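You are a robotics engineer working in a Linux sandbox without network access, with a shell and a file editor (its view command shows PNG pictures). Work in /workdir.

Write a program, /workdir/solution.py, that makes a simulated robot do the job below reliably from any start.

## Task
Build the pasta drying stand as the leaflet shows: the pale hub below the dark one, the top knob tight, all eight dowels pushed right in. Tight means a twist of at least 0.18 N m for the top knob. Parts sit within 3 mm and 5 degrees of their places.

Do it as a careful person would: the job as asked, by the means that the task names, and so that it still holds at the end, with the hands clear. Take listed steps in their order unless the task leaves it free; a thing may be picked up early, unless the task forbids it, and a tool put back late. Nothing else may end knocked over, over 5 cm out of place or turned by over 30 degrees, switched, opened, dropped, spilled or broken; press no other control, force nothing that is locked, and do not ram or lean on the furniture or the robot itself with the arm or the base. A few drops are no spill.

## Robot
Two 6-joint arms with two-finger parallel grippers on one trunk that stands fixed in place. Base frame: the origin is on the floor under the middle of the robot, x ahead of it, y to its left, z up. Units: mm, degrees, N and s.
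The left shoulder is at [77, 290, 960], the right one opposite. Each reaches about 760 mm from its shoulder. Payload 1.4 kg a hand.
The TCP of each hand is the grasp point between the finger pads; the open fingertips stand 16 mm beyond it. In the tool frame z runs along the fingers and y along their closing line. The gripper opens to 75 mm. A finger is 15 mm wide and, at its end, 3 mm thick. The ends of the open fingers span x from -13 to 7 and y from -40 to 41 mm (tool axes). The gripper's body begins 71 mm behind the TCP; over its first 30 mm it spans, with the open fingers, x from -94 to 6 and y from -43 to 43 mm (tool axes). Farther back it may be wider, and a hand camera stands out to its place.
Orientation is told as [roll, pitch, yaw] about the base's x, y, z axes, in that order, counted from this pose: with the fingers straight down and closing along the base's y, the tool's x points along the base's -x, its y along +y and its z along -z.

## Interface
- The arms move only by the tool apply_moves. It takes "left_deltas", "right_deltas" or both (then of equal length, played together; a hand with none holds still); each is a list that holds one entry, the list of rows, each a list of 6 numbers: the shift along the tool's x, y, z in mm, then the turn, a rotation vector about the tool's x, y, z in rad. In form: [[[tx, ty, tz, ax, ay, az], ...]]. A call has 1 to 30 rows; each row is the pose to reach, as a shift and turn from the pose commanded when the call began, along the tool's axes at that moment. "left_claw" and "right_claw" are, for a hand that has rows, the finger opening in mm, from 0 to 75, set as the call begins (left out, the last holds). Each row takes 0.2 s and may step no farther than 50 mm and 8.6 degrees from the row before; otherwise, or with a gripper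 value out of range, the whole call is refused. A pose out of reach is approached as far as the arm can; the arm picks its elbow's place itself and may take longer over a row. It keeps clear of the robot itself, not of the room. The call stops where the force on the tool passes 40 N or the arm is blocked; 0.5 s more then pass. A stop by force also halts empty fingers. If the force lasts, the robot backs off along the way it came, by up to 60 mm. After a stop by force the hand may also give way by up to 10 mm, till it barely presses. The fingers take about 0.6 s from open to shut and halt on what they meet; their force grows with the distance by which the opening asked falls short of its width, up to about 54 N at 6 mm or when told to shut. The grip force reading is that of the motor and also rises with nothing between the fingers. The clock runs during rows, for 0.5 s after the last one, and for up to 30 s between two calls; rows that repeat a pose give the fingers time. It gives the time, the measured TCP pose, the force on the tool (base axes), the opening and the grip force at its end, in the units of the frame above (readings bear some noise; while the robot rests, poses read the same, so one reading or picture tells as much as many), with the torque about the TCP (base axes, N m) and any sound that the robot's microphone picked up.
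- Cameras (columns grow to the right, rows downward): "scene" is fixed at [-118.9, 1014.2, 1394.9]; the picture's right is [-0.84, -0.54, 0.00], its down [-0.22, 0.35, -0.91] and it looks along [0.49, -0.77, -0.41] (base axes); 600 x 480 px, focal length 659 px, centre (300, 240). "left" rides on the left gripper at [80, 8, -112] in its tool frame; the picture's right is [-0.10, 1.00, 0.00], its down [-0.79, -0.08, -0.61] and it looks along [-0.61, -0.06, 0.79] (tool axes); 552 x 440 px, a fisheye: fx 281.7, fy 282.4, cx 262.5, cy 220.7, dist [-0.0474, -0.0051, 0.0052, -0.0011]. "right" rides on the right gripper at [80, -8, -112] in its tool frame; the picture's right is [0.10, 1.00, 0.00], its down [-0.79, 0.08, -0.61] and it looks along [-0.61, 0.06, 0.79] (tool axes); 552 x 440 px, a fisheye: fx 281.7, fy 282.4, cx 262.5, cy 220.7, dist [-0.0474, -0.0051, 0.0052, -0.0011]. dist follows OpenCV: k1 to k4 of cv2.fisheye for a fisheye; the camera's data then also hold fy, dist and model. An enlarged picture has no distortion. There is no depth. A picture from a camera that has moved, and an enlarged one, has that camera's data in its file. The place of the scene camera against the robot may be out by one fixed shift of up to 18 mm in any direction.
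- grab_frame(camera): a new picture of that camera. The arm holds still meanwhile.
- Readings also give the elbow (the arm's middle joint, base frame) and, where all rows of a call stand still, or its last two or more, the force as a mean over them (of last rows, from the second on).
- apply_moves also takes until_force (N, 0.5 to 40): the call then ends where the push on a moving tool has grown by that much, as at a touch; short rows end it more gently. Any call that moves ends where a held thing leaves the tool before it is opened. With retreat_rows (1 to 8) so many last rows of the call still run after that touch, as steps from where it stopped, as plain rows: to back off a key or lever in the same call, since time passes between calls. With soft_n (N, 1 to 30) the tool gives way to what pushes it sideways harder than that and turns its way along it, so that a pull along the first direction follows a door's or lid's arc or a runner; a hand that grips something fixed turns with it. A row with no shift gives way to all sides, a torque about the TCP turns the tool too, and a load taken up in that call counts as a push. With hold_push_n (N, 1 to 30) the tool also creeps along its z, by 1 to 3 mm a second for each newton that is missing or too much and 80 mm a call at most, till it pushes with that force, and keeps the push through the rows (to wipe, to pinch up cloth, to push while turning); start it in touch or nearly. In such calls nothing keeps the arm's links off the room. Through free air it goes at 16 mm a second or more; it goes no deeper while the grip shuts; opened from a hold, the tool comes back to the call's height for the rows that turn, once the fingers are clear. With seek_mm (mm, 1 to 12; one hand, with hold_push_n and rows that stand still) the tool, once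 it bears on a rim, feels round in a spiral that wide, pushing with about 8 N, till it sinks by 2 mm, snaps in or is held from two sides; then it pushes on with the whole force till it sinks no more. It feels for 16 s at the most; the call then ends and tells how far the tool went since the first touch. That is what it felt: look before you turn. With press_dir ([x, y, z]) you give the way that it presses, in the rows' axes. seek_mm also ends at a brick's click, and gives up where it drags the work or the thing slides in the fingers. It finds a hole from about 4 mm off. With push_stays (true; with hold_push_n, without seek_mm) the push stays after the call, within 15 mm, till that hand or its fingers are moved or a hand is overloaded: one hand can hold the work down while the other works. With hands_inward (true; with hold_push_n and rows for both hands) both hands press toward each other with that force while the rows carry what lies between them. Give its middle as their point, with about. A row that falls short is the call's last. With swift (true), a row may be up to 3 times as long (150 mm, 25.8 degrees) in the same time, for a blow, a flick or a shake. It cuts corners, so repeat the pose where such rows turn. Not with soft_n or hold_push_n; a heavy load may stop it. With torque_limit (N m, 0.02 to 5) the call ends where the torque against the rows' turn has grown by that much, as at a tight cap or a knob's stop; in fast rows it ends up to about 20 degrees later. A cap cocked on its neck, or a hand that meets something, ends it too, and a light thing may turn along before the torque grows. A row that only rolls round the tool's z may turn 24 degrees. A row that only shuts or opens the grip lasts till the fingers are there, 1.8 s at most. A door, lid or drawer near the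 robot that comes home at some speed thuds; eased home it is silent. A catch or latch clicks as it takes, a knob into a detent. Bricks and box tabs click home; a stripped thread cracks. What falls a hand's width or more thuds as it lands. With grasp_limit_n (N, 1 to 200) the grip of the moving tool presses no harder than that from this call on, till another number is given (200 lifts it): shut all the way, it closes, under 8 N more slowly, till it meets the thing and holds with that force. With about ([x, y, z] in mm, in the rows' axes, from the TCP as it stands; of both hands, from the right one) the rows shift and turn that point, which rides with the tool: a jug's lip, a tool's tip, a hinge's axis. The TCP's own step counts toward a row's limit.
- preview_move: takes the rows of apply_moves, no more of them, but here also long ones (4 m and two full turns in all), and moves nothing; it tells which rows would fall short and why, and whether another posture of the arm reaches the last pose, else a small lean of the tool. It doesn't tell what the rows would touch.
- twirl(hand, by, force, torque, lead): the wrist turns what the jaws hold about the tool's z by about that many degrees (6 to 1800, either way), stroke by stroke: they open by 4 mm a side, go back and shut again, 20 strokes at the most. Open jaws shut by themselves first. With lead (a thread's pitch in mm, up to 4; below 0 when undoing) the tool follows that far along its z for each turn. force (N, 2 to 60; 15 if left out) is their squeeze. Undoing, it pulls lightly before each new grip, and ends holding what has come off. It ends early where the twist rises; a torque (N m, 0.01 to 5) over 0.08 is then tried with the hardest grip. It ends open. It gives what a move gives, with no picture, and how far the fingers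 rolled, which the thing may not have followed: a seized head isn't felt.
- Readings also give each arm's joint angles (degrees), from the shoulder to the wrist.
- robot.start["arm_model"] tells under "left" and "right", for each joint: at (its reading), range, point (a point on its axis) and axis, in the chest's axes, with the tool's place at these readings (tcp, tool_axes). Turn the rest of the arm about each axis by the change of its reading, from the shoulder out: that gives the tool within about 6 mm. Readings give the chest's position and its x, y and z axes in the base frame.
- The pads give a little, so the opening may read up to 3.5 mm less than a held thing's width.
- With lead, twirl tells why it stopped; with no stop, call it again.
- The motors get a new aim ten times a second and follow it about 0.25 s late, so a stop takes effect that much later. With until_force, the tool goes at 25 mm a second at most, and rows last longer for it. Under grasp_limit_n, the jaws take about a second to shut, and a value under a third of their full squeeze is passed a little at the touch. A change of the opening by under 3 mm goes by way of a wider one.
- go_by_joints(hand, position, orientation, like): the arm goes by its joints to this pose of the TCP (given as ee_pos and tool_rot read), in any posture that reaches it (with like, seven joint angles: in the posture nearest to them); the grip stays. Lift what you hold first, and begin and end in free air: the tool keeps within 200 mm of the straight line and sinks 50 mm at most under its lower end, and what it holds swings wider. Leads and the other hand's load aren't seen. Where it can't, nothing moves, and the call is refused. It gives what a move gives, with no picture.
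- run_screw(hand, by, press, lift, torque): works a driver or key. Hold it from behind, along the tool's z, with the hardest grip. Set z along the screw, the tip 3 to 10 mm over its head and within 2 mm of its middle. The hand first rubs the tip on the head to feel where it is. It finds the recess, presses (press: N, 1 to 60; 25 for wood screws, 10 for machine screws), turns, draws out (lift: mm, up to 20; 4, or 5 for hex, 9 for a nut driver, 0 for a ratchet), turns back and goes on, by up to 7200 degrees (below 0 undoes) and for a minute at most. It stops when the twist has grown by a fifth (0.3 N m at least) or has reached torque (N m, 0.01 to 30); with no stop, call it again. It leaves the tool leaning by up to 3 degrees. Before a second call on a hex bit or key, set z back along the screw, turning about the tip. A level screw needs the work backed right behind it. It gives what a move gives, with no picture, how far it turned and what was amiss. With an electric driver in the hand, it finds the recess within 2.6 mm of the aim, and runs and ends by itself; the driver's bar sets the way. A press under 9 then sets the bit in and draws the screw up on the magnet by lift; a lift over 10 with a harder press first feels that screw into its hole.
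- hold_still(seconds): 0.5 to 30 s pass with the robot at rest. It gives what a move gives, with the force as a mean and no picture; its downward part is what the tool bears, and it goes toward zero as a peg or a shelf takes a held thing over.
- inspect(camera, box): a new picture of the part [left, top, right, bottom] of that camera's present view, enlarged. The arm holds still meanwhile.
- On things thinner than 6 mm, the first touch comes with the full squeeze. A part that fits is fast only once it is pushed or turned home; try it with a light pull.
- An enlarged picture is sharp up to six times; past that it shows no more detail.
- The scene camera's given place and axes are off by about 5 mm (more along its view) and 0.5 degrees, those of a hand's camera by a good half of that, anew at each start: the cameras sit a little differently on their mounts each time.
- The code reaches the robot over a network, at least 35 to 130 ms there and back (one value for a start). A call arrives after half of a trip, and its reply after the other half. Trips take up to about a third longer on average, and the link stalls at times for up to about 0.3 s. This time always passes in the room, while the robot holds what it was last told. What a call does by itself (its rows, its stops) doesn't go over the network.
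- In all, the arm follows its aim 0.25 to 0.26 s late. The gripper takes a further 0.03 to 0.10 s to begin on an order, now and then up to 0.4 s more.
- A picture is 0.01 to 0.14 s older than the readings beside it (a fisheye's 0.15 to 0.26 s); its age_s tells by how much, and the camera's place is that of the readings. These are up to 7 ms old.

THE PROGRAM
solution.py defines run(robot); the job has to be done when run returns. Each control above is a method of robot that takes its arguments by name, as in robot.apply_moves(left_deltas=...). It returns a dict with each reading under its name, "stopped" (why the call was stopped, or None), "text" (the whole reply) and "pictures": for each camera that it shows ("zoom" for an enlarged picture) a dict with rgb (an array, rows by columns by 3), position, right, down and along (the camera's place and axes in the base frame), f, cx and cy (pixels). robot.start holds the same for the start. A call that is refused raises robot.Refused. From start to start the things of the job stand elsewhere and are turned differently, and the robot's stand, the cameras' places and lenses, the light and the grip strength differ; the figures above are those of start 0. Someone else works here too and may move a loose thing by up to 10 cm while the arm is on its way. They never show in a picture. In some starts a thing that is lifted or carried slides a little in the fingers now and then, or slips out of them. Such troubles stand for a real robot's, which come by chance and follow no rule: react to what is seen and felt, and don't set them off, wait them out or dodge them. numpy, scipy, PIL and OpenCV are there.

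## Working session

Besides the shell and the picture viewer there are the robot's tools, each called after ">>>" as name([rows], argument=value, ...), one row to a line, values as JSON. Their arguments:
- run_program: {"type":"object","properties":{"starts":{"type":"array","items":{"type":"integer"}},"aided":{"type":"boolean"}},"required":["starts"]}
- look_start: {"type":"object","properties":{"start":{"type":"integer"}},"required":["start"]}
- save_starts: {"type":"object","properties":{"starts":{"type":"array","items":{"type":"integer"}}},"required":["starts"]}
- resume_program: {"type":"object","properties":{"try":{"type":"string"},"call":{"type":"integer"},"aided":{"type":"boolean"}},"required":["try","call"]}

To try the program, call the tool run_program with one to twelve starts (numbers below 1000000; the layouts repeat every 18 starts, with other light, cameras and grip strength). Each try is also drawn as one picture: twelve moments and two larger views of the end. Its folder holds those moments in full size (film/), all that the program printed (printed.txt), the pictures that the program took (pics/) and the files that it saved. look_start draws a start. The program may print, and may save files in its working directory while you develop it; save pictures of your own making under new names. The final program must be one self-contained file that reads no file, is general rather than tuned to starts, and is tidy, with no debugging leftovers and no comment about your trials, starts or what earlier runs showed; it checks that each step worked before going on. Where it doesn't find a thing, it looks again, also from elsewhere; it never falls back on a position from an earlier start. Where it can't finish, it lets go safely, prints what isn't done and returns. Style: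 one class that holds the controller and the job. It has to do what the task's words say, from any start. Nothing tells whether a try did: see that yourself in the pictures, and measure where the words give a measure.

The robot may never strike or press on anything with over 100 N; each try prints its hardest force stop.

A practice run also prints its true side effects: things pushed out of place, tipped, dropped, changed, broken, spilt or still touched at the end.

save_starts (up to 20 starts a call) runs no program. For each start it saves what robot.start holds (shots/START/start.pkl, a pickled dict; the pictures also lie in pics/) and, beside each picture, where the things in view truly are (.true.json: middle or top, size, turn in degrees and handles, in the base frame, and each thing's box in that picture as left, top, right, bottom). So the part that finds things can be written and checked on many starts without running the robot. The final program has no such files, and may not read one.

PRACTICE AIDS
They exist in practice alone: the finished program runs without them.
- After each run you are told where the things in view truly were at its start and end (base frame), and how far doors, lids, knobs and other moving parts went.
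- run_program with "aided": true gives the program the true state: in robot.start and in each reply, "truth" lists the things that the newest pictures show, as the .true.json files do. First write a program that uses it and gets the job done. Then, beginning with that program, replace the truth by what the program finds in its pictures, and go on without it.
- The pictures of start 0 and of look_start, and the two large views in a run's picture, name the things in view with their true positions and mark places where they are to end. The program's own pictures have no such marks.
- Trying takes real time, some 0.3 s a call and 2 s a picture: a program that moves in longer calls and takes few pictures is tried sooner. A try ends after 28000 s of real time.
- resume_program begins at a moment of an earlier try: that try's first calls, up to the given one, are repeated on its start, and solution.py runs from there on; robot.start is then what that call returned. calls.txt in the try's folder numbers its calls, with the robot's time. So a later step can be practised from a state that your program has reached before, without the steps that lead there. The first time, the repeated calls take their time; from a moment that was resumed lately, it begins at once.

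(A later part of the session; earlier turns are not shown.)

```bash
cd /workdir; cat src/h_job.py
```

```text
from g_fit import *

RUNNING_TWIST, FINAL_TWIST = 0.25, 0.45
MOST_OUT = 2.6  # by which a dowel may stand out of its hole
ATTEMPTS = 8


class Job(Fitter):

    # ------------------------------------------------------------ the knob

    def reach_knob(self, arm, heading, tilt):
        """Puts the open fingers round the knob on the stand."""
        tool = self.round_knob(arm, heading, tilt)
        if apart(arm.world, tool)[0] > 20:
            self.travel(arm, arm.joints_for(tool @ shift(z=-45)), 56)
            self.see_stand(arm)
            self.slide(arm, self.round_knob(arm, heading, tilt))
        else:
            headings = np.linspace(self.knob_heading(arm), heading, 20)
            self.follow(arm, np.vstack([arm.world[None], self.round_knob(arm, headings[1:], tilt)]), 40, claw=52)

    def knob_heading(self, arm):
        now, ahead = arm.world[:2, 2], self.round_knob(arm, 0, 45)[:2, 2]
        return np.degrees(np.arctan2(ahead[0] * now[1] - ahead[1] * now[0], ahead @ now))

    def pinch_knob(self, arm, force):
        self.grip(arm, 0, force)
        if not self.fills(arm, self.one("knob")):
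            raise Blocked("the knob is not between the fingers")

    def stroke(self, arm, tilt, first, last, limit, pace=40):
        """Takes a new hold of the knob and turns it clockwise. Gives the degrees turned, and whether the twist ended it."""
        self.reach_knob(arm, first, tilt)
        self.pinch_knob(arm, 100 * limit + 5)
        start, stopped = self.knob_heading(arm), False
        try:
            self.follow(arm, self.round_knob(arm, np.linspace(first, last, 20), tilt), pace, torque_limit=limit)
        except Blocked as reason:
            if not (stopped := "torque" in str(reason)):
                raise
        self.note("stroke", round(start - self.knob_heading(arm)), stopped, self.reply[arm.name + "_wrist_torque"])
        return start - self.knob_heading(arm), stopped

    def see_stand(self, arm, doubt=1.0):
        """Looks at the stand's top with one camera."""
        knob, stand = self.one("knob"), self.riders(self.one("foot"))
        for dowel in set(self.named("dowel")) & set(stand):
            self.belief.loosen(dowel, spread((0.7, 0.7, 0.3), (0.6, 0.6, 0)))
        for doubt in (doubt, 4, 10):
            self.loosen_stand(doubt)
            met = self.observe([arm], self.extent(knob, self.one("dark")), [knob], stand)
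            self.note("stand", twist(self.one("foot").world)[[0, 1, 5]] / spread(1, 1)[[0, 1, 5]], "knob", knob.local[:3, 3])
            if len(met) > 1:
                return met
        raise Blocked("the stand cannot be made out")

    def knob_gap(self, arm):
        """How far the knob stands above the disc."""
        knob = self.one("knob")
        for _ in range(2):
            self.belief.loosen(knob, spread((0.1, 0.1, 1), 0.2))
            if knob in self.see_stand(arm):
                break
        return (inv(self.one("disc").world) @ knob.world)[2, 3] - 5

    def hold_foot(self, arm):
        """Grips a bar of the foot, so that the stand does not turn with the knob."""
        cost, bar, grip = self.foot_hold(arm, 6 / (1 + self.tries))
        if np.isinf(cost):
            raise Blocked("the foot cannot be held")
        self.travel(arm, arm.joints_for(bar.world @ grip @ shift(z=-45)), 68)
        planned = bar.world
        self.loosen_stand(2)
        self.look_around(arm)
        if np.greater(apart(planned, bar.world), (20, 10)).any():
            raise Blocked("the stand has moved")
        self.slide(arm, bar.world @ grip)
        self.settle(arm, bar.world @ grip, within=2, rounds=2)
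        self.grip(arm, 0)
        if not self.fills(arm, bar):
            raise Blocked("the foot is not between the fingers")

    def leave_knob(self, m):
        """Lets go of the knob if it is on its stud, and tells whether it is."""
        if self.see(m)[2] > -4.5:
            return False
        self.let_go(m.arm)
        self.belief.hang(m.thing, m.host)
        return True

    def start_thread(self, m):
        """Sets the knob on the stud, turns it back until it drops, and then on until the thread has taken."""
        back, on = KNOB_TURNS
        for search in (0, 0, 1.5):
            self.aim(m)
            state = self.land(m, search)
            aim = placed(height=state[2] - 1)
            state = self.push(m, (aim, PUSH), (7, turned := aim + placed(turn=back), PUSH), (3, turned, PUSH))
            if state[2] < -3 and self.see(m)[2] < -4.5:
                turning = [placed(height=m.state()[2], turn=turn) for turn in np.linspace(back, on, 10)]
                self.follow(m.arm, m.tools(np.array(turning)), 30, PUSH)
                if self.leave_knob(m):
                    return
            self.back_out(m)
            self.see(m)
        raise Blocked("the knob does not go onto the stud")

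    def tighten(self):
        """Runs the knob down to the disc and turns it tight, while the other hand holds the foot."""
        knob, arm, holder = self.one("knob"), self.turner, self.feeder
        self.park(holder)
        tilt, first, last = self.knob_stroke(arm)
        self.reach_knob(arm, 0, tilt)
        self.hold_foot(holder)
        tilt, first, last = self.knob_stroke(arm)
        gap, idle = self.knob_gap(arm), 0
        while idle < 3:
            for _ in range(6):
                turned, stopped = self.stroke(arm, tilt, first, last, RUNNING_TWIST + 0.05 * idle)
                knob.local = knob.local @ shift(z=-turned / 360)
                if stopped:
                    break
            self.reach_knob(arm, first, tilt)
            gap, before = self.knob_gap(arm), gap
            self.note("gap", gap)
            if stopped and gap < 0.7 and self.stroke(arm, tilt, first, first - 40, FINAL_TWIST, 10)[1]:
                self.tight = True
                self.let_go(arm)
                self.let_go(holder)
                self.withdraw(holder)
                return
            idle = idle + 1 if gap > before - 0.2 else 0
        raise Blocked("the knob does not get tight")

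    # ------------------------------------------------------------ the dowels

    def loose_dowels(self):
        return self.dowels_in(None)

    def dowels_in(self, hub):
        return [dowel for dowel in self.named("dowel") if dowel.parent is hub]

    def hole_of(self, dowel):
        return min(HOLES[dowel.parent.name], key=lambda mouth: angle(mouth[:3, 3], dowel.local[:3, 3]))

    def empty_holes(self, hub):
        taken = [self.hole_of(dowel) for dowel in self.dowels_in(hub)]
        return np.array([mouth for mouth in HOLES[hub.name] if not any((mouth == other).all() for other in taken)])

    def face_hole(self, hub, mouths, tool):
        """Turns the stand by its knob until one of some holes suits a grip on a dowel, and holds it there."""
        arm, holder, foot, angles = self.feeder, self.turner, self.one("foot"), np.arange(0, 360, 15)
        for _ in range(12):
            costs = [self.dowel_seat(hub, mouths, tool, -turn)[0] + 0.5 * (turn > 0) + turn / 400 for turn in angles]
            self.note("face", np.array(costs))
            if not np.isfinite(costs).any():
                break
            if not (turn := angles[np.argmin(costs)]):
                if not holder.gripping:
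                    self.reach_knob(holder, HOLD_HEADING * SIDE[holder.name], self.knob_tilt(holder))
                    self.settle(holder, self.knob_hold(holder), within=1.5, rounds=2)
                    self.pinch_knob(holder, 40)
                return
            self.park(arm)
            tilt, first, last = self.knob_stroke(holder)
            last = max(last, 0 - turn)
            turned, _ = self.stroke(holder, tilt, min(first, last + turn), last, FINAL_TWIST, 25)
            foot.local = foot.local @ rot("z", -turned)
            self.reach_knob(holder, HOLD_HEADING * SIDE[holder.name], self.knob_tilt(holder))
            self.see_stand(holder, 3)
        raise Blocked(f"no hole of the {hub.name} hub can be reached")

    def dowel_grip(self, dowel):
        """The cost and the grip by which a dowel is best taken."""
        tools, cost = self.picks(self.feeder, dowel)
        return (cost[0], tools[0]) if len(tools) else (np.inf, None)

    def take_dowel(self):
        """Takes the handiest dowel; first of all one that has fallen near the stand, while it can still be reached."""
        if self.lacking("dowel") and (self.tries or not self.loose_dowels()):
            self.survey(["dowel"], self.last_seen.get("dowel"))
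        choices = [(cost + apart(self.feeder.root, dowel.world)[0] / 40 - 20 * (dowel.world[2, 3] < TABLE + 12), dowel, grip)
                   for dowel in self.loose_dowels() for cost, grip in [self.dowel_grip(dowel)]]
        if not choices:
            raise Blocked("a dowel is not to be found")
        _, dowel, grip = min(choices, key=lambda choice: choice[0])
        if grip is None:
            self.let_go(self.turner)
            self.put_aside(dowel, lambda dowel: self.dowel_grip(dowel)[0])
            raise Blocked("a dowel lay out of reach")
        self.pick(self.feeder, dowel, grip)

    def dowel_mating(self, dowel, hub, mouths, tool):
        """Sets the stand ready for a dowel in a grip to go into one of some holes."""
        if not self.turner.gripping or np.isinf(self.dowel_seat(hub, mouths, tool)[0]):
            self.face_hole(hub, mouths, tool)
        _, mouth, seat = self.dowel_seat(hub, mouths, tool)
        self.mating = Mating(self.feeder, dowel, hub, seat, mouth, HOLE_DEPTH)
        self.mating.brace = self.turner.joints
        return self.mating

    def add_dowel(self, hub):
        arm, mouths = self.feeder, self.empty_holes(hub)
        if not len(mouths):
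            return
        if not arm.held:
            self.face_hole(hub, mouths, USUAL_DOWEL_GRIP)
            self.take_dowel()
        self.present(m := self.dowel_mating(arm.held, hub, mouths, inv(arm.held.local)))
        for search in (0, 1.5, 2.5):
            self.aim(m)
            height = self.land(m, search)[2]
            if self.push(m, (placed(height=height), PUSH), (4, deeper := placed(height=height - 5), PUSH), (3, deeper, PUSH))[2] < -6:
                if self.push_home(m):
                    return self.leave(m)
            self.back_out(m)
            self.see(m)
        raise Blocked("the dowel does not go in")

    def inspect_dowel(self, dowel):
        """Measures how far a dowel in a hub stands out of its place; one that is gone is forgotten."""
        hub, mouth = dowel.parent, self.hole_of(dowel)
        points = carry(hub.world @ mouth, [[0, 0, z] for z in (5, 70, 140)])
        arm = min(self.arms, key=lambda arm: apart(arm.root, dowel.world)[0])
        if self.tries % 2:
            arm = self.other(arm)
        self.park(self.other(arm))
        lookouts = self.lookouts(arm, points, points[2] - points[0], self.other(arm).joints)
        if not any(self.try_travel(arm, q, 75) for q in lookouts[self.tries:][:30:6]):
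            raise Blocked("a dowel cannot be seen")
        for doubt in (1, 3):
            self.belief.loosen(dowel, doubt * spread((1, 1, 2), (1, 1, 0)))
            self.loosen_stand(0.5 * doubt)
            met = self.observe([arm], self.extent(dowel, hub), [dowel, hub], self.riders(self.one("foot")))
            if {dowel, hub} <= met:
                dowel.out = (inv(mouth) @ dowel.local)[2, 3] - 80 + HOLE_DEPTH
                self.note("OUT", hub.name, round(dowel.out, 2), self.belief.doubt(dowel, hub).round(1), dowel.world[:3, 3].round())
                return
        if self.tries < 2:
            raise Blocked("a dowel cannot be made out")
        self.setbacks += 1
        self.forget(dowel)

    def push_dowel(self, dowel):
        """Pushes a dowel that has worked its way out right in again."""
        hub, arm = dowel.parent, self.feeder
        if dowel in self.things and hub.name in HOLES:
            m = self.dowel_mating(dowel, hub, self.hole_of(dowel)[None], USUAL_DOWEL_GRIP)
            self.belief.reset(dowel, hub, m.mouth @ shift(z=dowel.out) @ inv(m.mouth) @ m.rest, spread(1.5, 1.5))
            self.travel(arm, arm.joints_for(dowel.world @ USUAL_DOWEL_GRIP @ shift(z=-40)), 30)
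            self.see(m)
            self.push_again(m, USUAL_DOWEL_GRIP)
            self.leave(m)
            dowel.out = 0.0

    # ------------------------------------------------------------ the steps of the leaflet

    def first_look(self):
        """Learns how the cameras sit on the hands, and where everything lies."""
        for arm in self.arms:
            self.travel(arm, arm.outlook(*OUTLOOKS[0]), 75)
            self.wide_view(arm)
            view = self.close_view(arm, self.extent(*arm.fingers)[:16])
            self.belief.fit([(view, finger) for finger in arm.fingers], arm.parts, (5, 4, 3, 2, 1.3, 1))
        self.survey(NAMES, least=8)
        self.finish_chart()

    def lay_foot(self):
        """Moves the drilled foot bar to where the stand is to be built."""
        for name in NAMES:
            self.find(name)
        self.feeder, self.turner = sorted(self.arms, key=lambda arm: apart(arm.root, self.one("dowel").world)[0])
        if self.site is None:
            self.site = self.choose_site()
        if np.greater(apart(self.one("foot").world, self.site), (8, 6)).any():
            self.make_room("foot", self.site)
            if self.settings_down(self.one("foot"), self.site[None])[0].cost > (50 if self.holder_of("foot") else 5):
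                self.put_aside(self.one("foot"), lambda foot: self.settings_down(foot, self.site[None])[0].cost)
            self.move(self.one("foot"), self.site[None])
        self.site = self.one("foot").world

    def holder_of(self, name):
        return next((arm for arm in self.arms if arm.held and arm.held.name == name), None)

    def fit(self, name):
        """Puts a part into its seat."""
        host, seats, mouth, depth = SEATS[name]
        if self.find(name).parent is self.find(host):
            return
        thing, self.site = self.one(name), self.one("foot").world
        if name == "cross" and not self.holder_of(name):
            self.make_room(name, self.site @ seats[0], name)
        for limit in (4.5 if thing.parent is None and name == "cross" else 8, 50, 50):
            self.note("plan", name, self.fitting(thing)[1] and self.fitting(thing)[1].name, self.fitting(thing)[0])
            if self.fitting(thing).cost < limit:
                break
            self.put_aside(thing, lambda thing: self.fitting(thing).cost)
        _, arm, grip, index = self.fitting(thing)
        if arm is None:
            raise Blocked(f"the {name} cannot be taken to its seat")
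        if arm.held is not thing:
            self.pick(arm, thing, grip)
            better = self.fitting(thing)
            index = better.index if better.arm else index
        m = self.mating = Mating(arm, thing, self.one(host), seats[index], mouth, depth)
        self.present(m)
        if name == "knob":
            return self.start_thread(m)
        for mirror in (list(self.drag_ways(m)) * 4)[self.tries % 2:][:3]:
            if self.enter(m, mirror) and self.push_home(m):
                return self.leave(m)
            self.back_out(m)
            self.see(m)
        raise Blocked(f"the {name} does not go in")

    def recover(self):
        """After trouble: frees what is still held from its seat, opens the other hands and takes them off the work."""
        m, self.mating = self.mating, None
        at_seat = m and m.arm.held is m.thing and np.hypot(*m.state()[:2]) < 25 and m.state()[2] < 10
        for arm in sorted(self.arms, key=lambda arm: arm.held is None):
            thing = arm.held
            if thing and self.fills(arm, thing):
                if at_seat and not (thing.name == "knob" and self.leave_knob(m)):
                    self.back_out(m)
                elif self.extent(thing)[:, 2].min() < TABLE + 30:
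                    self.slide(arm, shift(z=HOVER) @ arm.world)
            elif thing:
                self.forget(thing)
                self.let_go(arm)
                self.withdraw(arm)
                if at_seat:
                    self.look_for_fallen(m)
            elif arm.gripping or self.clearance(arm, arm.joints, arm.width) < 15:
                self.let_go(arm)
                self.withdraw(arm, 40 + 60 * min(arm.dead_ends, 3))

    def look_for_fallen(self, m):
        """A part that slipped out at its seat may have fallen into it."""
        self.things = self.things + [m.thing]
        self.belief.reset(m.thing, m.host, m.seat @ shift(z=5.5 * (m.thing.name == "knob")), spread(1, 1))
        try:
            state = self.see(m)
            if np.hypot(*state[:2]) < 2.6 and state[2] < (-4.5 if m.thing.name == "knob" else 2.6 - m.depth):
                return
        except Blocked:
            pass
        self.forget(m.thing)

    def persist(self, step, *arguments):
        """Does a step, and tries it again after trouble."""
        for self.tries in range(ATTEMPTS):
            try:
                if self.tries:
                    self.recover()
                for arm in self.arms:
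                    if arm.held and self.tries in (3, 6):  # a new grip may do better
                        self.put_aside(arm.held)
                step(*arguments)
                self.mating, self.left.dead_ends, self.right.dead_ends = None, 0, 0
                self.note("DONE", step.__name__, *arguments)
                return
            except (Blocked, self.robot.Refused) as trouble:
                self.setbacks += 1
                print(f"Trouble: {(reason := trouble)}")
                self.note("TROUBLE", trouble)
        raise GiveUp(reason)

    def build(self):
        self.persist(self.first_look)
        self.persist(self.lay_foot)
        for name in SEATS:
            self.persist(self.fit, name)
        self.persist(self.tighten)
        self.add_dowels()

    def add_dowels(self):
        """Fills both hubs, looks the dowels over, and puts right those that have not stayed in."""
        for last_round in (False, False, True):
            for hub in map(self.one, HOLES):
                while len(self.dowels_in(hub)) < 4:
                    self.persist(self.add_dowel, hub)
            self.persist(self.clear_hands)
            dowels = sorted(self.named("dowel"), key=lambda dowel: dowel.world[1, 3])
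            for dowel in dowels:
                self.persist(self.inspect_dowel, dowel)
            out = [dowel for dowel in dowels if dowel.out > MOST_OUT]
            if last_round or not out and not self.lacking("dowel"):
                return
            for dowel in out:
                self.persist(self.push_dowel, dowel)

    def clear_hands(self):
        """Puts down what is still held, and takes both hands away from the work."""
        self.recover()
        for arm in self.arms:
            if arm.held:
                self.put_aside(arm.held)
        for arm in self.arms:
            self.park(arm)

    def undone(self):
        """What is left of the job."""
        left = [f"the {name} is not fitted" for name in SEATS if not (self.one(name) and self.one(name).parent in self.named(SEATS[name][0]))]
        left += [] if self.tight else ["the knob is not tight"]
        counts = {hub: sum(dowel.parent in self.named(hub) and dowel.out <= MOST_OUT for dowel in self.named("dowel")) for hub in HOLES}
        return left + [f"the {hub} hub has only {count} dowels right in" for hub, count in counts.items() if count < 4]

    def run(self):
        for task in (self.build, lambda: self.persist(self.clear_hands)):
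            try:
                task()
            except GiveUp as reason:
                print(f"Giving up: {reason}.")
        print("Not done: " + "; ".join(self.undone()) + "." if self.undone() else "The stand is built.")
```

```bash
cd /workdir; cat src/g_fit.py
```

```text
from f_plan import *


class Mating:
    """A held part on its way into its seat on a host.

    Places are told in the frame of the mouth, where the part enters: z leads out of it."""

    def __init__(self, arm, thing, host, seat, mouth, depth):
        self.arm, self.thing, self.host, self.seat, self.mouth, self.depth = arm, thing, host, seat, mouth, depth
        self.tip = inv(seat) @ shift(*(-depth * mouth[:3, 2])) @ mouth
        self.rest = mouth @ DROOP @ inv(mouth) @ seat if thing.name == "dowel" else seat
        self.brace = None

    @property
    def frame(self):
        return self.host.world @ self.mouth

    @property
    def tip_in_hand(self):
        return self.thing.local @ self.tip

    def tools(self, states):
        """Tool poses that put the part's tip at states: shifts in mm and turns in degrees."""
        return self.frame @ untwist(states * spread(1, 1)) @ inv(self.tip_in_hand)

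    def state(self):
        return twist(inv(self.frame) @ self.thing.world @ self.tip) / spread(1, 1)

    def astray(self):
        """The state, counted from that of the part at rest in its seat."""
        return self.state() - twist(inv(self.mouth) @ self.rest @ self.tip) / spread(1, 1)

    def surroundings(self, radius, heights):
        radius *= 1.5 if self.thing.name == "cross" else 1.0
        return carry(self.frame, np.vstack([np.c_[polygon(radius, 4), np.full(4, z)] for z in heights]))

    def scene(self):
        """The points round which the cameras are to look."""
        if self.thing.name == "dowel":
            return self.surroundings(35, (-25, 50)) if self.arm.held else self.surroundings(18, (-35, 150))
        sunk = min(self.state()[2], 0) if self.host.name == "post" else 0
        return self.surroundings(35, (sunk - 25, max(sunk + 50, 10)))


def placed(side=(0, 0), height=0.0, lean=(0, 0), turn=0.0):
    """The state of a part that leans by some degrees toward x and y."""
    return np.array([*side, height, -lean[1], lean[0], turn], float)


# The drag by which a part finds its seat: how far short of it the part starts, the way it is dragged, how it leans and
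# how far the host may go along. The side that hangs low dips into the opening and stops the drag at the right place.
DRAGS = {
    "cross": ((6, 0), (1, 0), (3, 0), 2),
    "post": ((3.5, 3.5), (1, 1), (5.5, 5.5), 0),
    "rod": ((1.6, 1.6), (0.7, 0.7), (8, 8), 0),
    **dict.fromkeys(("pale", "spacer", "dark", "disc"), ((2.8, 2.8), (1, 1), (-5.5, -5.5), 20)),
}
REST, PUSH = 0 * UP, -2.5 * UP


class Fitter(Planner):

    # ------------------------------------------------------------ taking and leaving things

    def survey(self, names, near=None, least=0):
        """Looks from one place after another until the named parts are known."""
        places = [(arm, arm.outlook(*outlook)) for outlook in OUTLOOKS for arm in self.arms if not arm.gripping]
        if near is not None:
            places.sort(key=lambda place: np.hypot(*(forward(place[0].name, place[1])[:2, 3] + [40, 0] - near[:2])))
        for count, (arm, q) in enumerate(places):
            if count >= least and not any(map(self.lacking, names)):
                break
            if self.clearance(arm, q, 75, ignore=self.things) < 25 and not self.other(arm).gripping:
                self.park(self.other(arm))
            if self.clearance(arm, q, 75) > 20 and self.try_travel(arm, q, 75):
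                view = self.look_around(arm, names)
                if count < least:
                    self.chart(view)

    def find(self, name):
        if self.lacking(name):
            self.survey([name, "block"] if name == "rod" else [name], self.last_seen.get(name))
        if not self.named(name):
            raise Blocked(f"the {name} is not to be found")
        return self.one(name)

    @staticmethod
    def fills(arm, thing):
        """Whether the fingers stand as they would with a thing between them."""
        return -4.5 < arm.width - WIDTHS[thing.name] < 10

    def examine(self, arm, thing):
        """Looks closely at a thing that lies under a hand, and finds out anew how it is turned if its holes are off."""
        if thing not in self.observe([arm], self.extent(thing), [thing], arm.fingers):
            self.belief.loosen(thing, spread(2, 3))
            if thing not in self.observe([arm], self.extent(thing), [thing], arm.fingers):
                self.forget(thing.chain()[-1])
                raise Blocked(f"the {thing.name} is not where it was")
        sighting = next(s for s in self.sightings if s.body is thing)
        if (sighting.kind == 2).sum() > 12 and sighting.share(2) < 0.55 and thing.parent is None:
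            saved, results = self.belief.save(), []
            for turn in LYING[thing.name].variants:
                self.belief.reset(thing, None, thing.local @ turn, spread(1, (0.5, 0.5, 8)))
                for seen in self.belief.fit([(sighting.view, thing)], self.blockers(), (3, 2, 1.3, 1)):
                    results.append((seen.share() + seen.share(2), self.belief.save()))
                self.belief.load(saved)
            self.belief.load(max(results, key=lambda result: result[0], default=(0, saved))[1])
            self.note("turn checked", [round(r[0], 2) for r in results])

    def pick(self, arm, thing, grip):
        if not self.other(arm).gripping:
            self.park(self.other(arm))
        planned = thing.world
        self.travel(arm, arm.joints_for(shift(z=HOVER) @ planned @ grip), self.opening(thing))
        self.loosen_on_table(thing.chain()[-1], 2, 2)
        self.look_around(arm)
        if thing in self.things:
            self.examine(arm, thing)
        if thing not in self.things or np.greater(apart(planned @ grip, thing.world @ grip), (20, 12)).any():
            raise Blocked(f"the {thing.name} lies otherwise than it did")
        self.slide(arm, shift(z=8) @ thing.world @ grip)
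        self.settle(arm, shift(z=8) @ thing.world @ grip, within=2.5, rounds=1)
        self.examine(arm, thing)
        self.settle(arm, thing.world @ grip, within=1.3)
        self.note("pick error", thing.name, twist(inv(thing.world @ grip) @ arm.world) / spread(1, 1))
        self.grip(arm, 0)
        if not self.fills(arm, thing):
            self.loosen_on_table(thing.chain()[-1], 8, 8)
            raise Blocked(f"the {thing.name} is not between the fingers")
        for rails in [fixture for fixture in self.fixtures if fixture.parent is thing]:
            rails.local, rails.parent = rails.world, None
        self.belief.hang(thing, arm)
        arm.held = thing
        if thing.name in (*BARS, "post"):  # the pads turn it square to themselves
            width = thing.local[:3, 1] * np.sign(thing.local[1, 1])
            thing.local = untwist(np.r_[0, 0, 0, np.cross(width, [0, 1, 0])]) @ thing.local
            thing.local[1, 3] = 0.0
        self.slide(arm, shift(z=HOVER) @ arm.world)
        self.check_hold(arm)
        self.note("held error", twist(inv(grip) @ inv(thing.local)) / spread(1, 1))

    def check_hold(self, arm):
        """Finds out how a thing sits in the hand."""
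        thing = arm.held
        for doubt in (spread(1.5, 2), spread(5, 9)):
            if not self.fills(arm, thing):
                raise Blocked(f"the {thing.name} has slipped out")
            self.belief.loosen(thing, doubt, inv(thing.local))
            if thing in self.observe([arm], self.extent(thing), [thing], arm.fingers):
                return

    def let_go(self, arm, pushing=False):
        width = min(arm.width + 18, 75) if arm.gripping else arm.width
        if not pushing:
            self.relax(arm)
        arm.held = None
        self.play(arm, [arm.command if pushing else self.aims(arm, arm.joints)] * 2, max(width, 26))

    def move(self, thing, places, liking=0.0):
        """Carries a thing to the best of some places on the table."""
        _, arm, grip, index = self.settings_down(thing, places, liking)[0]
        if arm is None:
            raise Blocked(f"the {thing.name} cannot be moved")
        if arm.held is not thing:
            self.pick(arm, thing, grip)
            better = self.settings_down(thing, places, liking)[0]
            index = better.index if better.arm else index
        place = places[index]
        self.travel(arm, arm.joints_for(shift(z=HOVER) @ place @ inv(thing.local)))
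        self.check_hold(arm)
        self.look_around(arm)
        if self.room(thing.shape, place, [other for other in self.things if other is not thing]).min() < 4:
            raise Blocked(f"the place for the {thing.name} is taken")
        tools = shift(z=np.array([6, 3, 0, -2, -2, -2, -2])) @ place @ inv(thing.local)
        self.slide(arm, tools[0])
        self.settle(arm, tools[0], within=2.5, rounds=1)
        self.press(arm, tools, np.linspace(REST, PUSH, len(tools)), carry(thing.local, thing.shape.balls[:, :3].mean(0)), 0.9)
        self.let_go(arm)
        self.belief.reset(thing, None, place, np.zeros(6))
        self.loosen_on_table(thing, 4, 3, abs(place[2, 2]) < 0.5 and thing.name != "post")
        self.withdraw(arm)
        self.examine(arm, thing)

    def put_aside(self, thing, use=None):
        self.note("put aside", thing.name)
        self.move(thing, *(self.handy_places(thing, use) if use else self.spare_places(thing)))

    def make_room(self, name, place, *but):
        """Puts aside the loose parts that lie where a part is to go."""
        for _ in range(3):
            loose = self.loose_things("foot", *but)
            gaps = self.room(SHAPES[name], place, loose)
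            if gaps.min() < 10:
                self.put_aside(loose[gaps.argmin()])

    # ------------------------------------------------------------ fitting one part into another

    def loosen_stand(self, doubt):
        foot, post = self.one("foot"), self.one("post")
        self.belief.loosen(foot, spread((3 * doubt, 3 * doubt, 0.1), (0.1, 0.1, 1.5 * doubt)))
        if post and post.parent is foot:
            self.belief.loosen(post, spread(0.1, (0.9, 0.9, 0.5)))

    def see(self, m, touched=True):
        """Looks at a mating, with ever wider doubts until it is made out, and gives its state."""
        for doubt in (1.0 * touched, 3, 8):
            if m.arm.held and not self.fills(m.arm, m.thing):
                raise Blocked(f"the {m.thing.name} has slipped out")
            if doubt:
                self.belief.loosen(m.thing, doubt * spread(0.7, 1.2), inv(m.thing.local) if m.arm.held else m.tip)
                self.loosen_stand(doubt)
            met = self.observe(self.arms, m.scene(), [m.thing, m.host], self.riders(self.one("foot")))
            self.note("SEEN", m.state(), self.belief.doubt(m.thing, m.host, m.tip).round(1), "foot", self.one("foot").world[:2, 3].round(1))
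            host_checked = doubt or any(m.host in body.chain() for body in met - {m.thing})
            if m.thing in met and host_checked and self.belief.doubt(m.thing, m.host, m.tip)[:3].max() < 2:
                return m.state()
        self.look_around(self.other(m.arm))
        raise Blocked(f"the {m.thing.name} cannot be made out")

    def present(self, m):
        """Brings a held part before its seat, and the other hand's camera to where it sees both."""
        helper = self.other(m.arm)
        if not helper.gripping:
            self.park(helper)
        self.travel(m.arm, m.arm.joints_for(m.tools(placed(height=32))))
        if not helper.gripping:
            points, end = m.surroundings(22, (2, 12)), LET_GO_HEIGHT.get(m.thing.name, 0) - m.depth
            sweep = [placed(height=end, turn=turn) for turn in (np.linspace(*KNOB_TURNS, 4) if m.thing.name == "knob" else [0])]
            lookouts = self.lookouts(helper, points, m.arm.camera.world[:3, 3] - points.mean(0), m.arm.joints_for(m.tools(np.array(sweep))))
            if not any(self.try_travel(helper, q, 75) for q in lookouts[self.tries:][:30:6]):
                raise Blocked(f"the seat of the {m.thing.name} cannot be seen")
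        self.see(m)

    def push(self, m, start, *stages, shake=0.9):
        """Leads a mating from a start (state, force) through stages (rows, state, force)."""
        keys = np.array([np.r_[state, force] for *_, state, force in (start, *stages)])
        times = np.cumsum([0] + [rows for rows, *_ in stages])
        rows = np.transpose([np.interp(np.arange(1, times[-1] + 1), times, key) for key in keys.T])
        forces, counter = rows[:, 6:] @ m.frame[:3, :3].T, None
        if m.brace is not None:
            share = (m.frame[2, 3] - TABLE) / (self.one("knob").world[2, 3] + 23 - TABLE)
            counter = self.aims(self.other(m.arm), np.tile(m.brace, (len(rows), 1)), -share * forces - 4 * UP)
        self.press(m.arm, m.tools(rows[:, :6]), forces, m.tip_in_hand[:3, 3], shake, counter)
        self.note("felt", m.state())
        return m.state()

    def drag(self, m, level, side, way, lean, play):
        """Sets the leaning part down beside its seat and drags it until it is caught, then rights it."""
        aim = placed(side, level - 1.5, lean)
        state = self.push(m, (placed(side, m.state()[2], lean), REST), (4, aim, REST), (3, aim, PUSH), (3, aim, PUSH))
        sunk = min(state[2], level) - 2.5
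        while state[2] > sunk and state[:2] @ way < (2 + play) * way @ way and (aim - state)[:2] @ unit(way) < 9:
            state = self.push(m, (aim, PUSH), (4, (aim := aim + placed(3 * way)), PUSH), (1, aim, PUSH))
        along = np.r_[0.8 * unit(way) * (state[2] > sunk), 0]
        upright, firm = placed(state[:2] * (not play or state[2] > sunk), state[2] - 2), along + 1.8 * PUSH
        state = self.push(m, (placed(state[:2], state[2], lean), PUSH + along), (8, upright, firm), (1, upright, firm))
        if state[2] > sunk - 2:
            twisted = [(rows, upright + placed(turn=turn), firm) for rows, turn in ((3, 2.5), (6, -2.5), (3, 0))]
            self.push(m, (upright, firm), *twisted)

    def drag_ways(self, m):
        """The ways to mirror a part's drag that the arm can follow, the easiest first."""
        ways, (short, _, lean, _) = np.array([[1, 1], [-1, 1], [1, -1], [-1, -1]]), DRAGS[m.thing.name]
        q = m.arm.joints_for(m.tools(np.array([placed(-way * short, 0, way * lean) for way in ways])))
        room = np.minimum(leeway(q), 12)
        q, ways, room = q[room > 2], ways[room > 2], room[room > 2]
        gap = self.clearance(m.arm, q, m.arm.width) if len(q) else 0
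        return ways[np.argsort(-room - np.minimum(gap, 10), kind="stable")]

    def enter(self, m, mirror):
        """Lets a part find the mouth of its seat by dragging, and tells whether it has."""
        short, way, lean, play = DRAGS[m.thing.name]
        side, way, lean = -mirror * short, mirror * way, mirror * lean
        if m.host.name == "post":
            self.slide(m.arm, m.tools(placed(height=19)))
            self.settle(m.arm, m.tools(placed(height=18)), m.tip_in_hand, 1.5, 2)
            self.see(m, False)
            self.slide(m.arm, m.tools(placed(height=8)), 5)
        self.slide(m.arm, m.tools(placed(side, 7, lean)), 10)
        self.see(m, False)
        self.settle(m.arm, m.tools(placed(side, 4, lean)), m.tip_in_hand, 1.5, 2)
        self.drag(m, 0, side, way, lean, play)
        state = self.see(m)
        for _ in range(4 * (m.thing.name == "cross")):  # half way down, one of the two notches has yet to take its bar
            if -18 < state[2] < -3:
                axis = np.eye(2)[np.abs(state[:2]).argmax()]
                off = state[:2] @ axis
                way = -np.sign(off) * axis
                self.drag(m, -15, -way * max(abs(off), 2.5), way, way * [3, -3], abs(off) + 3)
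                state = self.see(m)
        return state[2] < (-18 if m.thing.name == "cross" else -3)

    def aim(self, m):
        """Brings a part's tip straight before the mouth."""
        self.slide(m.arm, m.tools(placed(height=8)))
        self.see(m, False)
        for _ in range(3):
            self.settle(m.arm, m.tools(placed(height=4)), m.tip_in_hand, 0.9)
            if np.hypot(*self.see(m, False)[:2]) < 1.1:
                break

    def land(self, m, search):
        """Sets an aimed part's tip against the mouth, feeling round by `search` mm."""
        aim = placed(height=-1.5)
        circle = [(2, aim + placed(side), PUSH) for side in polygon(search, 6)] if search else []
        return self.push(m, (placed(height=m.state()[2]), REST), (3, aim, REST), (3, aim, PUSH), *circle, (3, aim, PUSH), shake=1.1)

    def push_home(self, m):
        """Leads an entered part all the way in, and tells whether it got there."""
        short = LET_GO_HEIGHT.get(m.thing.name, 0)
        end = placed(height=short - m.depth)
        for shake in (0.9, 1.5):
            if m.host.name == "post":
                yaw = np.degrees(np.arctan2(m.host.local[1, 0], m.host.local[0, 0]))
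                self.belief.reset(m.host, m.host.parent, shift(z=15) @ rot("z", yaw), spread(0.2, 0.8))
            height, near = m.state()[2], end + placed(height=3)
            for _ in range(4):
                if height > end[2] + 5:
                    height = self.push(m, (placed(height=height), PUSH), (int((height - end[2]) / 7) + 3, near, PUSH),
                                       (2, near, PUSH), shake=shake)[2]
            if not short:
                firm, last = (1.3 * PUSH, 0.5 * PUSH) if m.thing.name == "dowel" else (3 * PUSH, REST)
                self.push(m, (end, PUSH), (3, end, firm), (3, end, firm), (3, end, last), shake=shake)
            if self.see(m)[2] < end[2] + (12 if short else 3.5 if m.thing.name == "dowel" else 2.5):
                return True
        return False

    def back_out(self, m):
        """Draws a part out of its seat again."""
        state, clear = m.state(), 20 if m.host.name == "post" else 10
        out = placed(state[:2], clear)
        self.push(m, (state, REST), (int(abs(clear - state[2]) / 4) + 3, out, REST), (2, out, REST))

    def sits(self, m):
        """Whether a part that has been let go sits in its seat. It rides on its host from now on."""
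        self.belief.reset(m.thing, m.host, m.rest, spread(1, 1))
        self.see(m)
        off = m.astray()
        self.note("SITS", off)
        if max(np.hypot(*off[:2]), off[2]) > 2.6 or np.hypot(*off[3:5]) > 4.5:
            return False
        self.belief.tell(m.thing, m.host, m.rest, spread((2, 2, 0.5) if m.thing.name == "dowel" else 0.4, 1.5))
        return True

    def push_again(self, m, grip):
        """Takes hold of a part that sticks out of its seat, and pushes it home."""
        self.slide(m.arm, m.thing.world @ grip)
        self.settle(m.arm, m.thing.world @ grip, within=1.5)
        self.grip(m.arm, 0)
        if not self.fills(m.arm, m.thing):
            raise Blocked(f"the {m.thing.name} is not between the fingers")
        self.belief.hang(m.thing, m.arm)
        m.arm.held = m.thing
        if not self.push_home(m):
            raise Blocked(f"the {m.thing.name} does not go home")

    def leave(self, m):
        """Lets go of a part that is home, and pushes it in anew if it does not stay there."""
        grip = inv(m.thing.local)
        for _ in range(3):
            self.let_go(m.arm, pushing=m.thing.name == "dowel")
            self.belief.reset(m.thing, m.host, m.rest, spread(1, 1))
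            if m.brace is not None:
                self.relax(self.other(m.arm))
            self.withdraw(m.arm)
            if self.sits(m):
                return
            self.push_again(m, grip)
        raise Blocked(f"the {m.thing.name} does not stay in its seat")
```

```bash
cd /workdir; cat dev/lab.py; cat dev/lg.sh; cat dev/dw2.py; nproc; free -g
```

```text
from harness import *
from h_job import *
class Lab(Logged,Job):
    def note(s,kind,*w):
        if kind=='track':
            views,met,missed=w; s.snap(views); kind='wide' if views and views[0].dist is not None else 'look'
            w=(' '.join('%s:%s%.0f'%(g.view.camera.parent.name[0],g.body.name[:3],100*g.share()) for g in s.sightings if g.body in met),*(['MISSED']+[b.name for b in missed] if missed else []))
        if kind=='DONE':
            w=[getattr(x,'name',x) for x in w]+['cpu %.0f'%time.process_time(),time.strftime('%H:%M')]; s.done=getattr(s,'done',0)+1; s.checkpoint('%02d'%s.done)
        if kind=='TROUBLE':
            s.checkpoint('trouble%d'%s.robot.n); w=(*w,'<',*[f.name for f in traceback.extract_tb(w[0].__traceback__)[1:]])
        Logged.note(s,kind,*w)
    def nearest(s,arm,q):
        al=s.things+s.fixtures+[s.other(arm)]
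        c=[(round(float(s.clearance(arm,q,arm.width,s.load(arm),ignore=[o for o in al if o is not t])),1),t.name) for t in al]
        return min(c)
    def travel(s,arm,goal,claw=None):
        try: return Job.travel(s,arm,goal,claw)
        except Blocked as e:
            if 'free way' in str(e): s.note('WHY',arm.name,arm.joints.round(),s.nearest(arm,arm.joints),goal.round(),np.isfinite(goal).all() and s.nearest(arm,goal))
            raise
def fresh(robot):
    pickle.dump(robot.start,open('start.pkl','wb')); return Lab(Counting(robot))
#!/bin/bash
# lg.sh run [from-call [to-call]]   P=1 also play/felt lines, V=1 also wide lines
awk -v a=${2:-0} -v b=${3:-99999} '$1>=a && $1<=b' /workdir/runs/$1/log.txt | grep -v "CHECKPOINT\|RESULT" | if [ -z "$P" ]; then grep -v "^[0-9]* [0-9.]* felt" | awk '!($3=="play") || /\||stop|ended/'; else grep -v "play . 3  F"; fi | if [ -z "$V" ]; then awk '$3!="wide" && $3!="question"'; else cat; fi | sed "s/^\([0-9]*\) [0-9.]* /\1 /; s/  */ /g; s/'press_dir': \[[^]]*\]//; s/'grasp_limit_n': 200, //; s/\[ /[/g; s/ \]/]/g; s/ [lr]:fin[0-9]*//g; s/\(\.[0-9]\)[0-9]*/\1/g; s/\(SEEN \[[^]]*\]\) \[[^]]*\]/\1/" | cut -c1-${W:-170}
"""per-hole time series of seated dowels"""
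from harness import *
for run in sys.argv[1:]:
    print(run); S={}
    for n,k,kw,r in replies(f'/workdir/runs/{run}/replies.pkl'):
        T=r.get('truth') or []
        if k not in('inspect','grab_frame'): continue
        H={t['name'][:4]:t for t in T if 'hub' in t['name']}
        for t in T:
            if t['name']=='dowel' and t['centre'][2]>900 and len(H)==2:
                nm,h=min(H.items(),key=lambda h:abs(h[1]['centre'][2]-t['centre'][2])); d=np.array(t['centre'])-h['centre']
                a=(np.degrees(np.arctan2(d[1],d[0]))-h['yaw']+20)%360//90
                if np.hypot(*d[:2])<104 and t['tilt']<88: S.setdefault((nm,a),[]).append((n,np.hypot(*d[:2]),d[2],t['tilt']))
    for key,v in S.items():
        v=np.array(v); print(' ',key[0],' '.join('%d:%.1f/%.1f/%.1f'%(c[0,0],c[:,1].mean(),c[:,2].mean(),90-c[:,3].mean()) for c in np.array_split(v,min(7,len(v)))))
2
               total        used        free      shared  buff/cache   available
Mem:               3           0           2           0           0           3
Swap:              0           0           0
```

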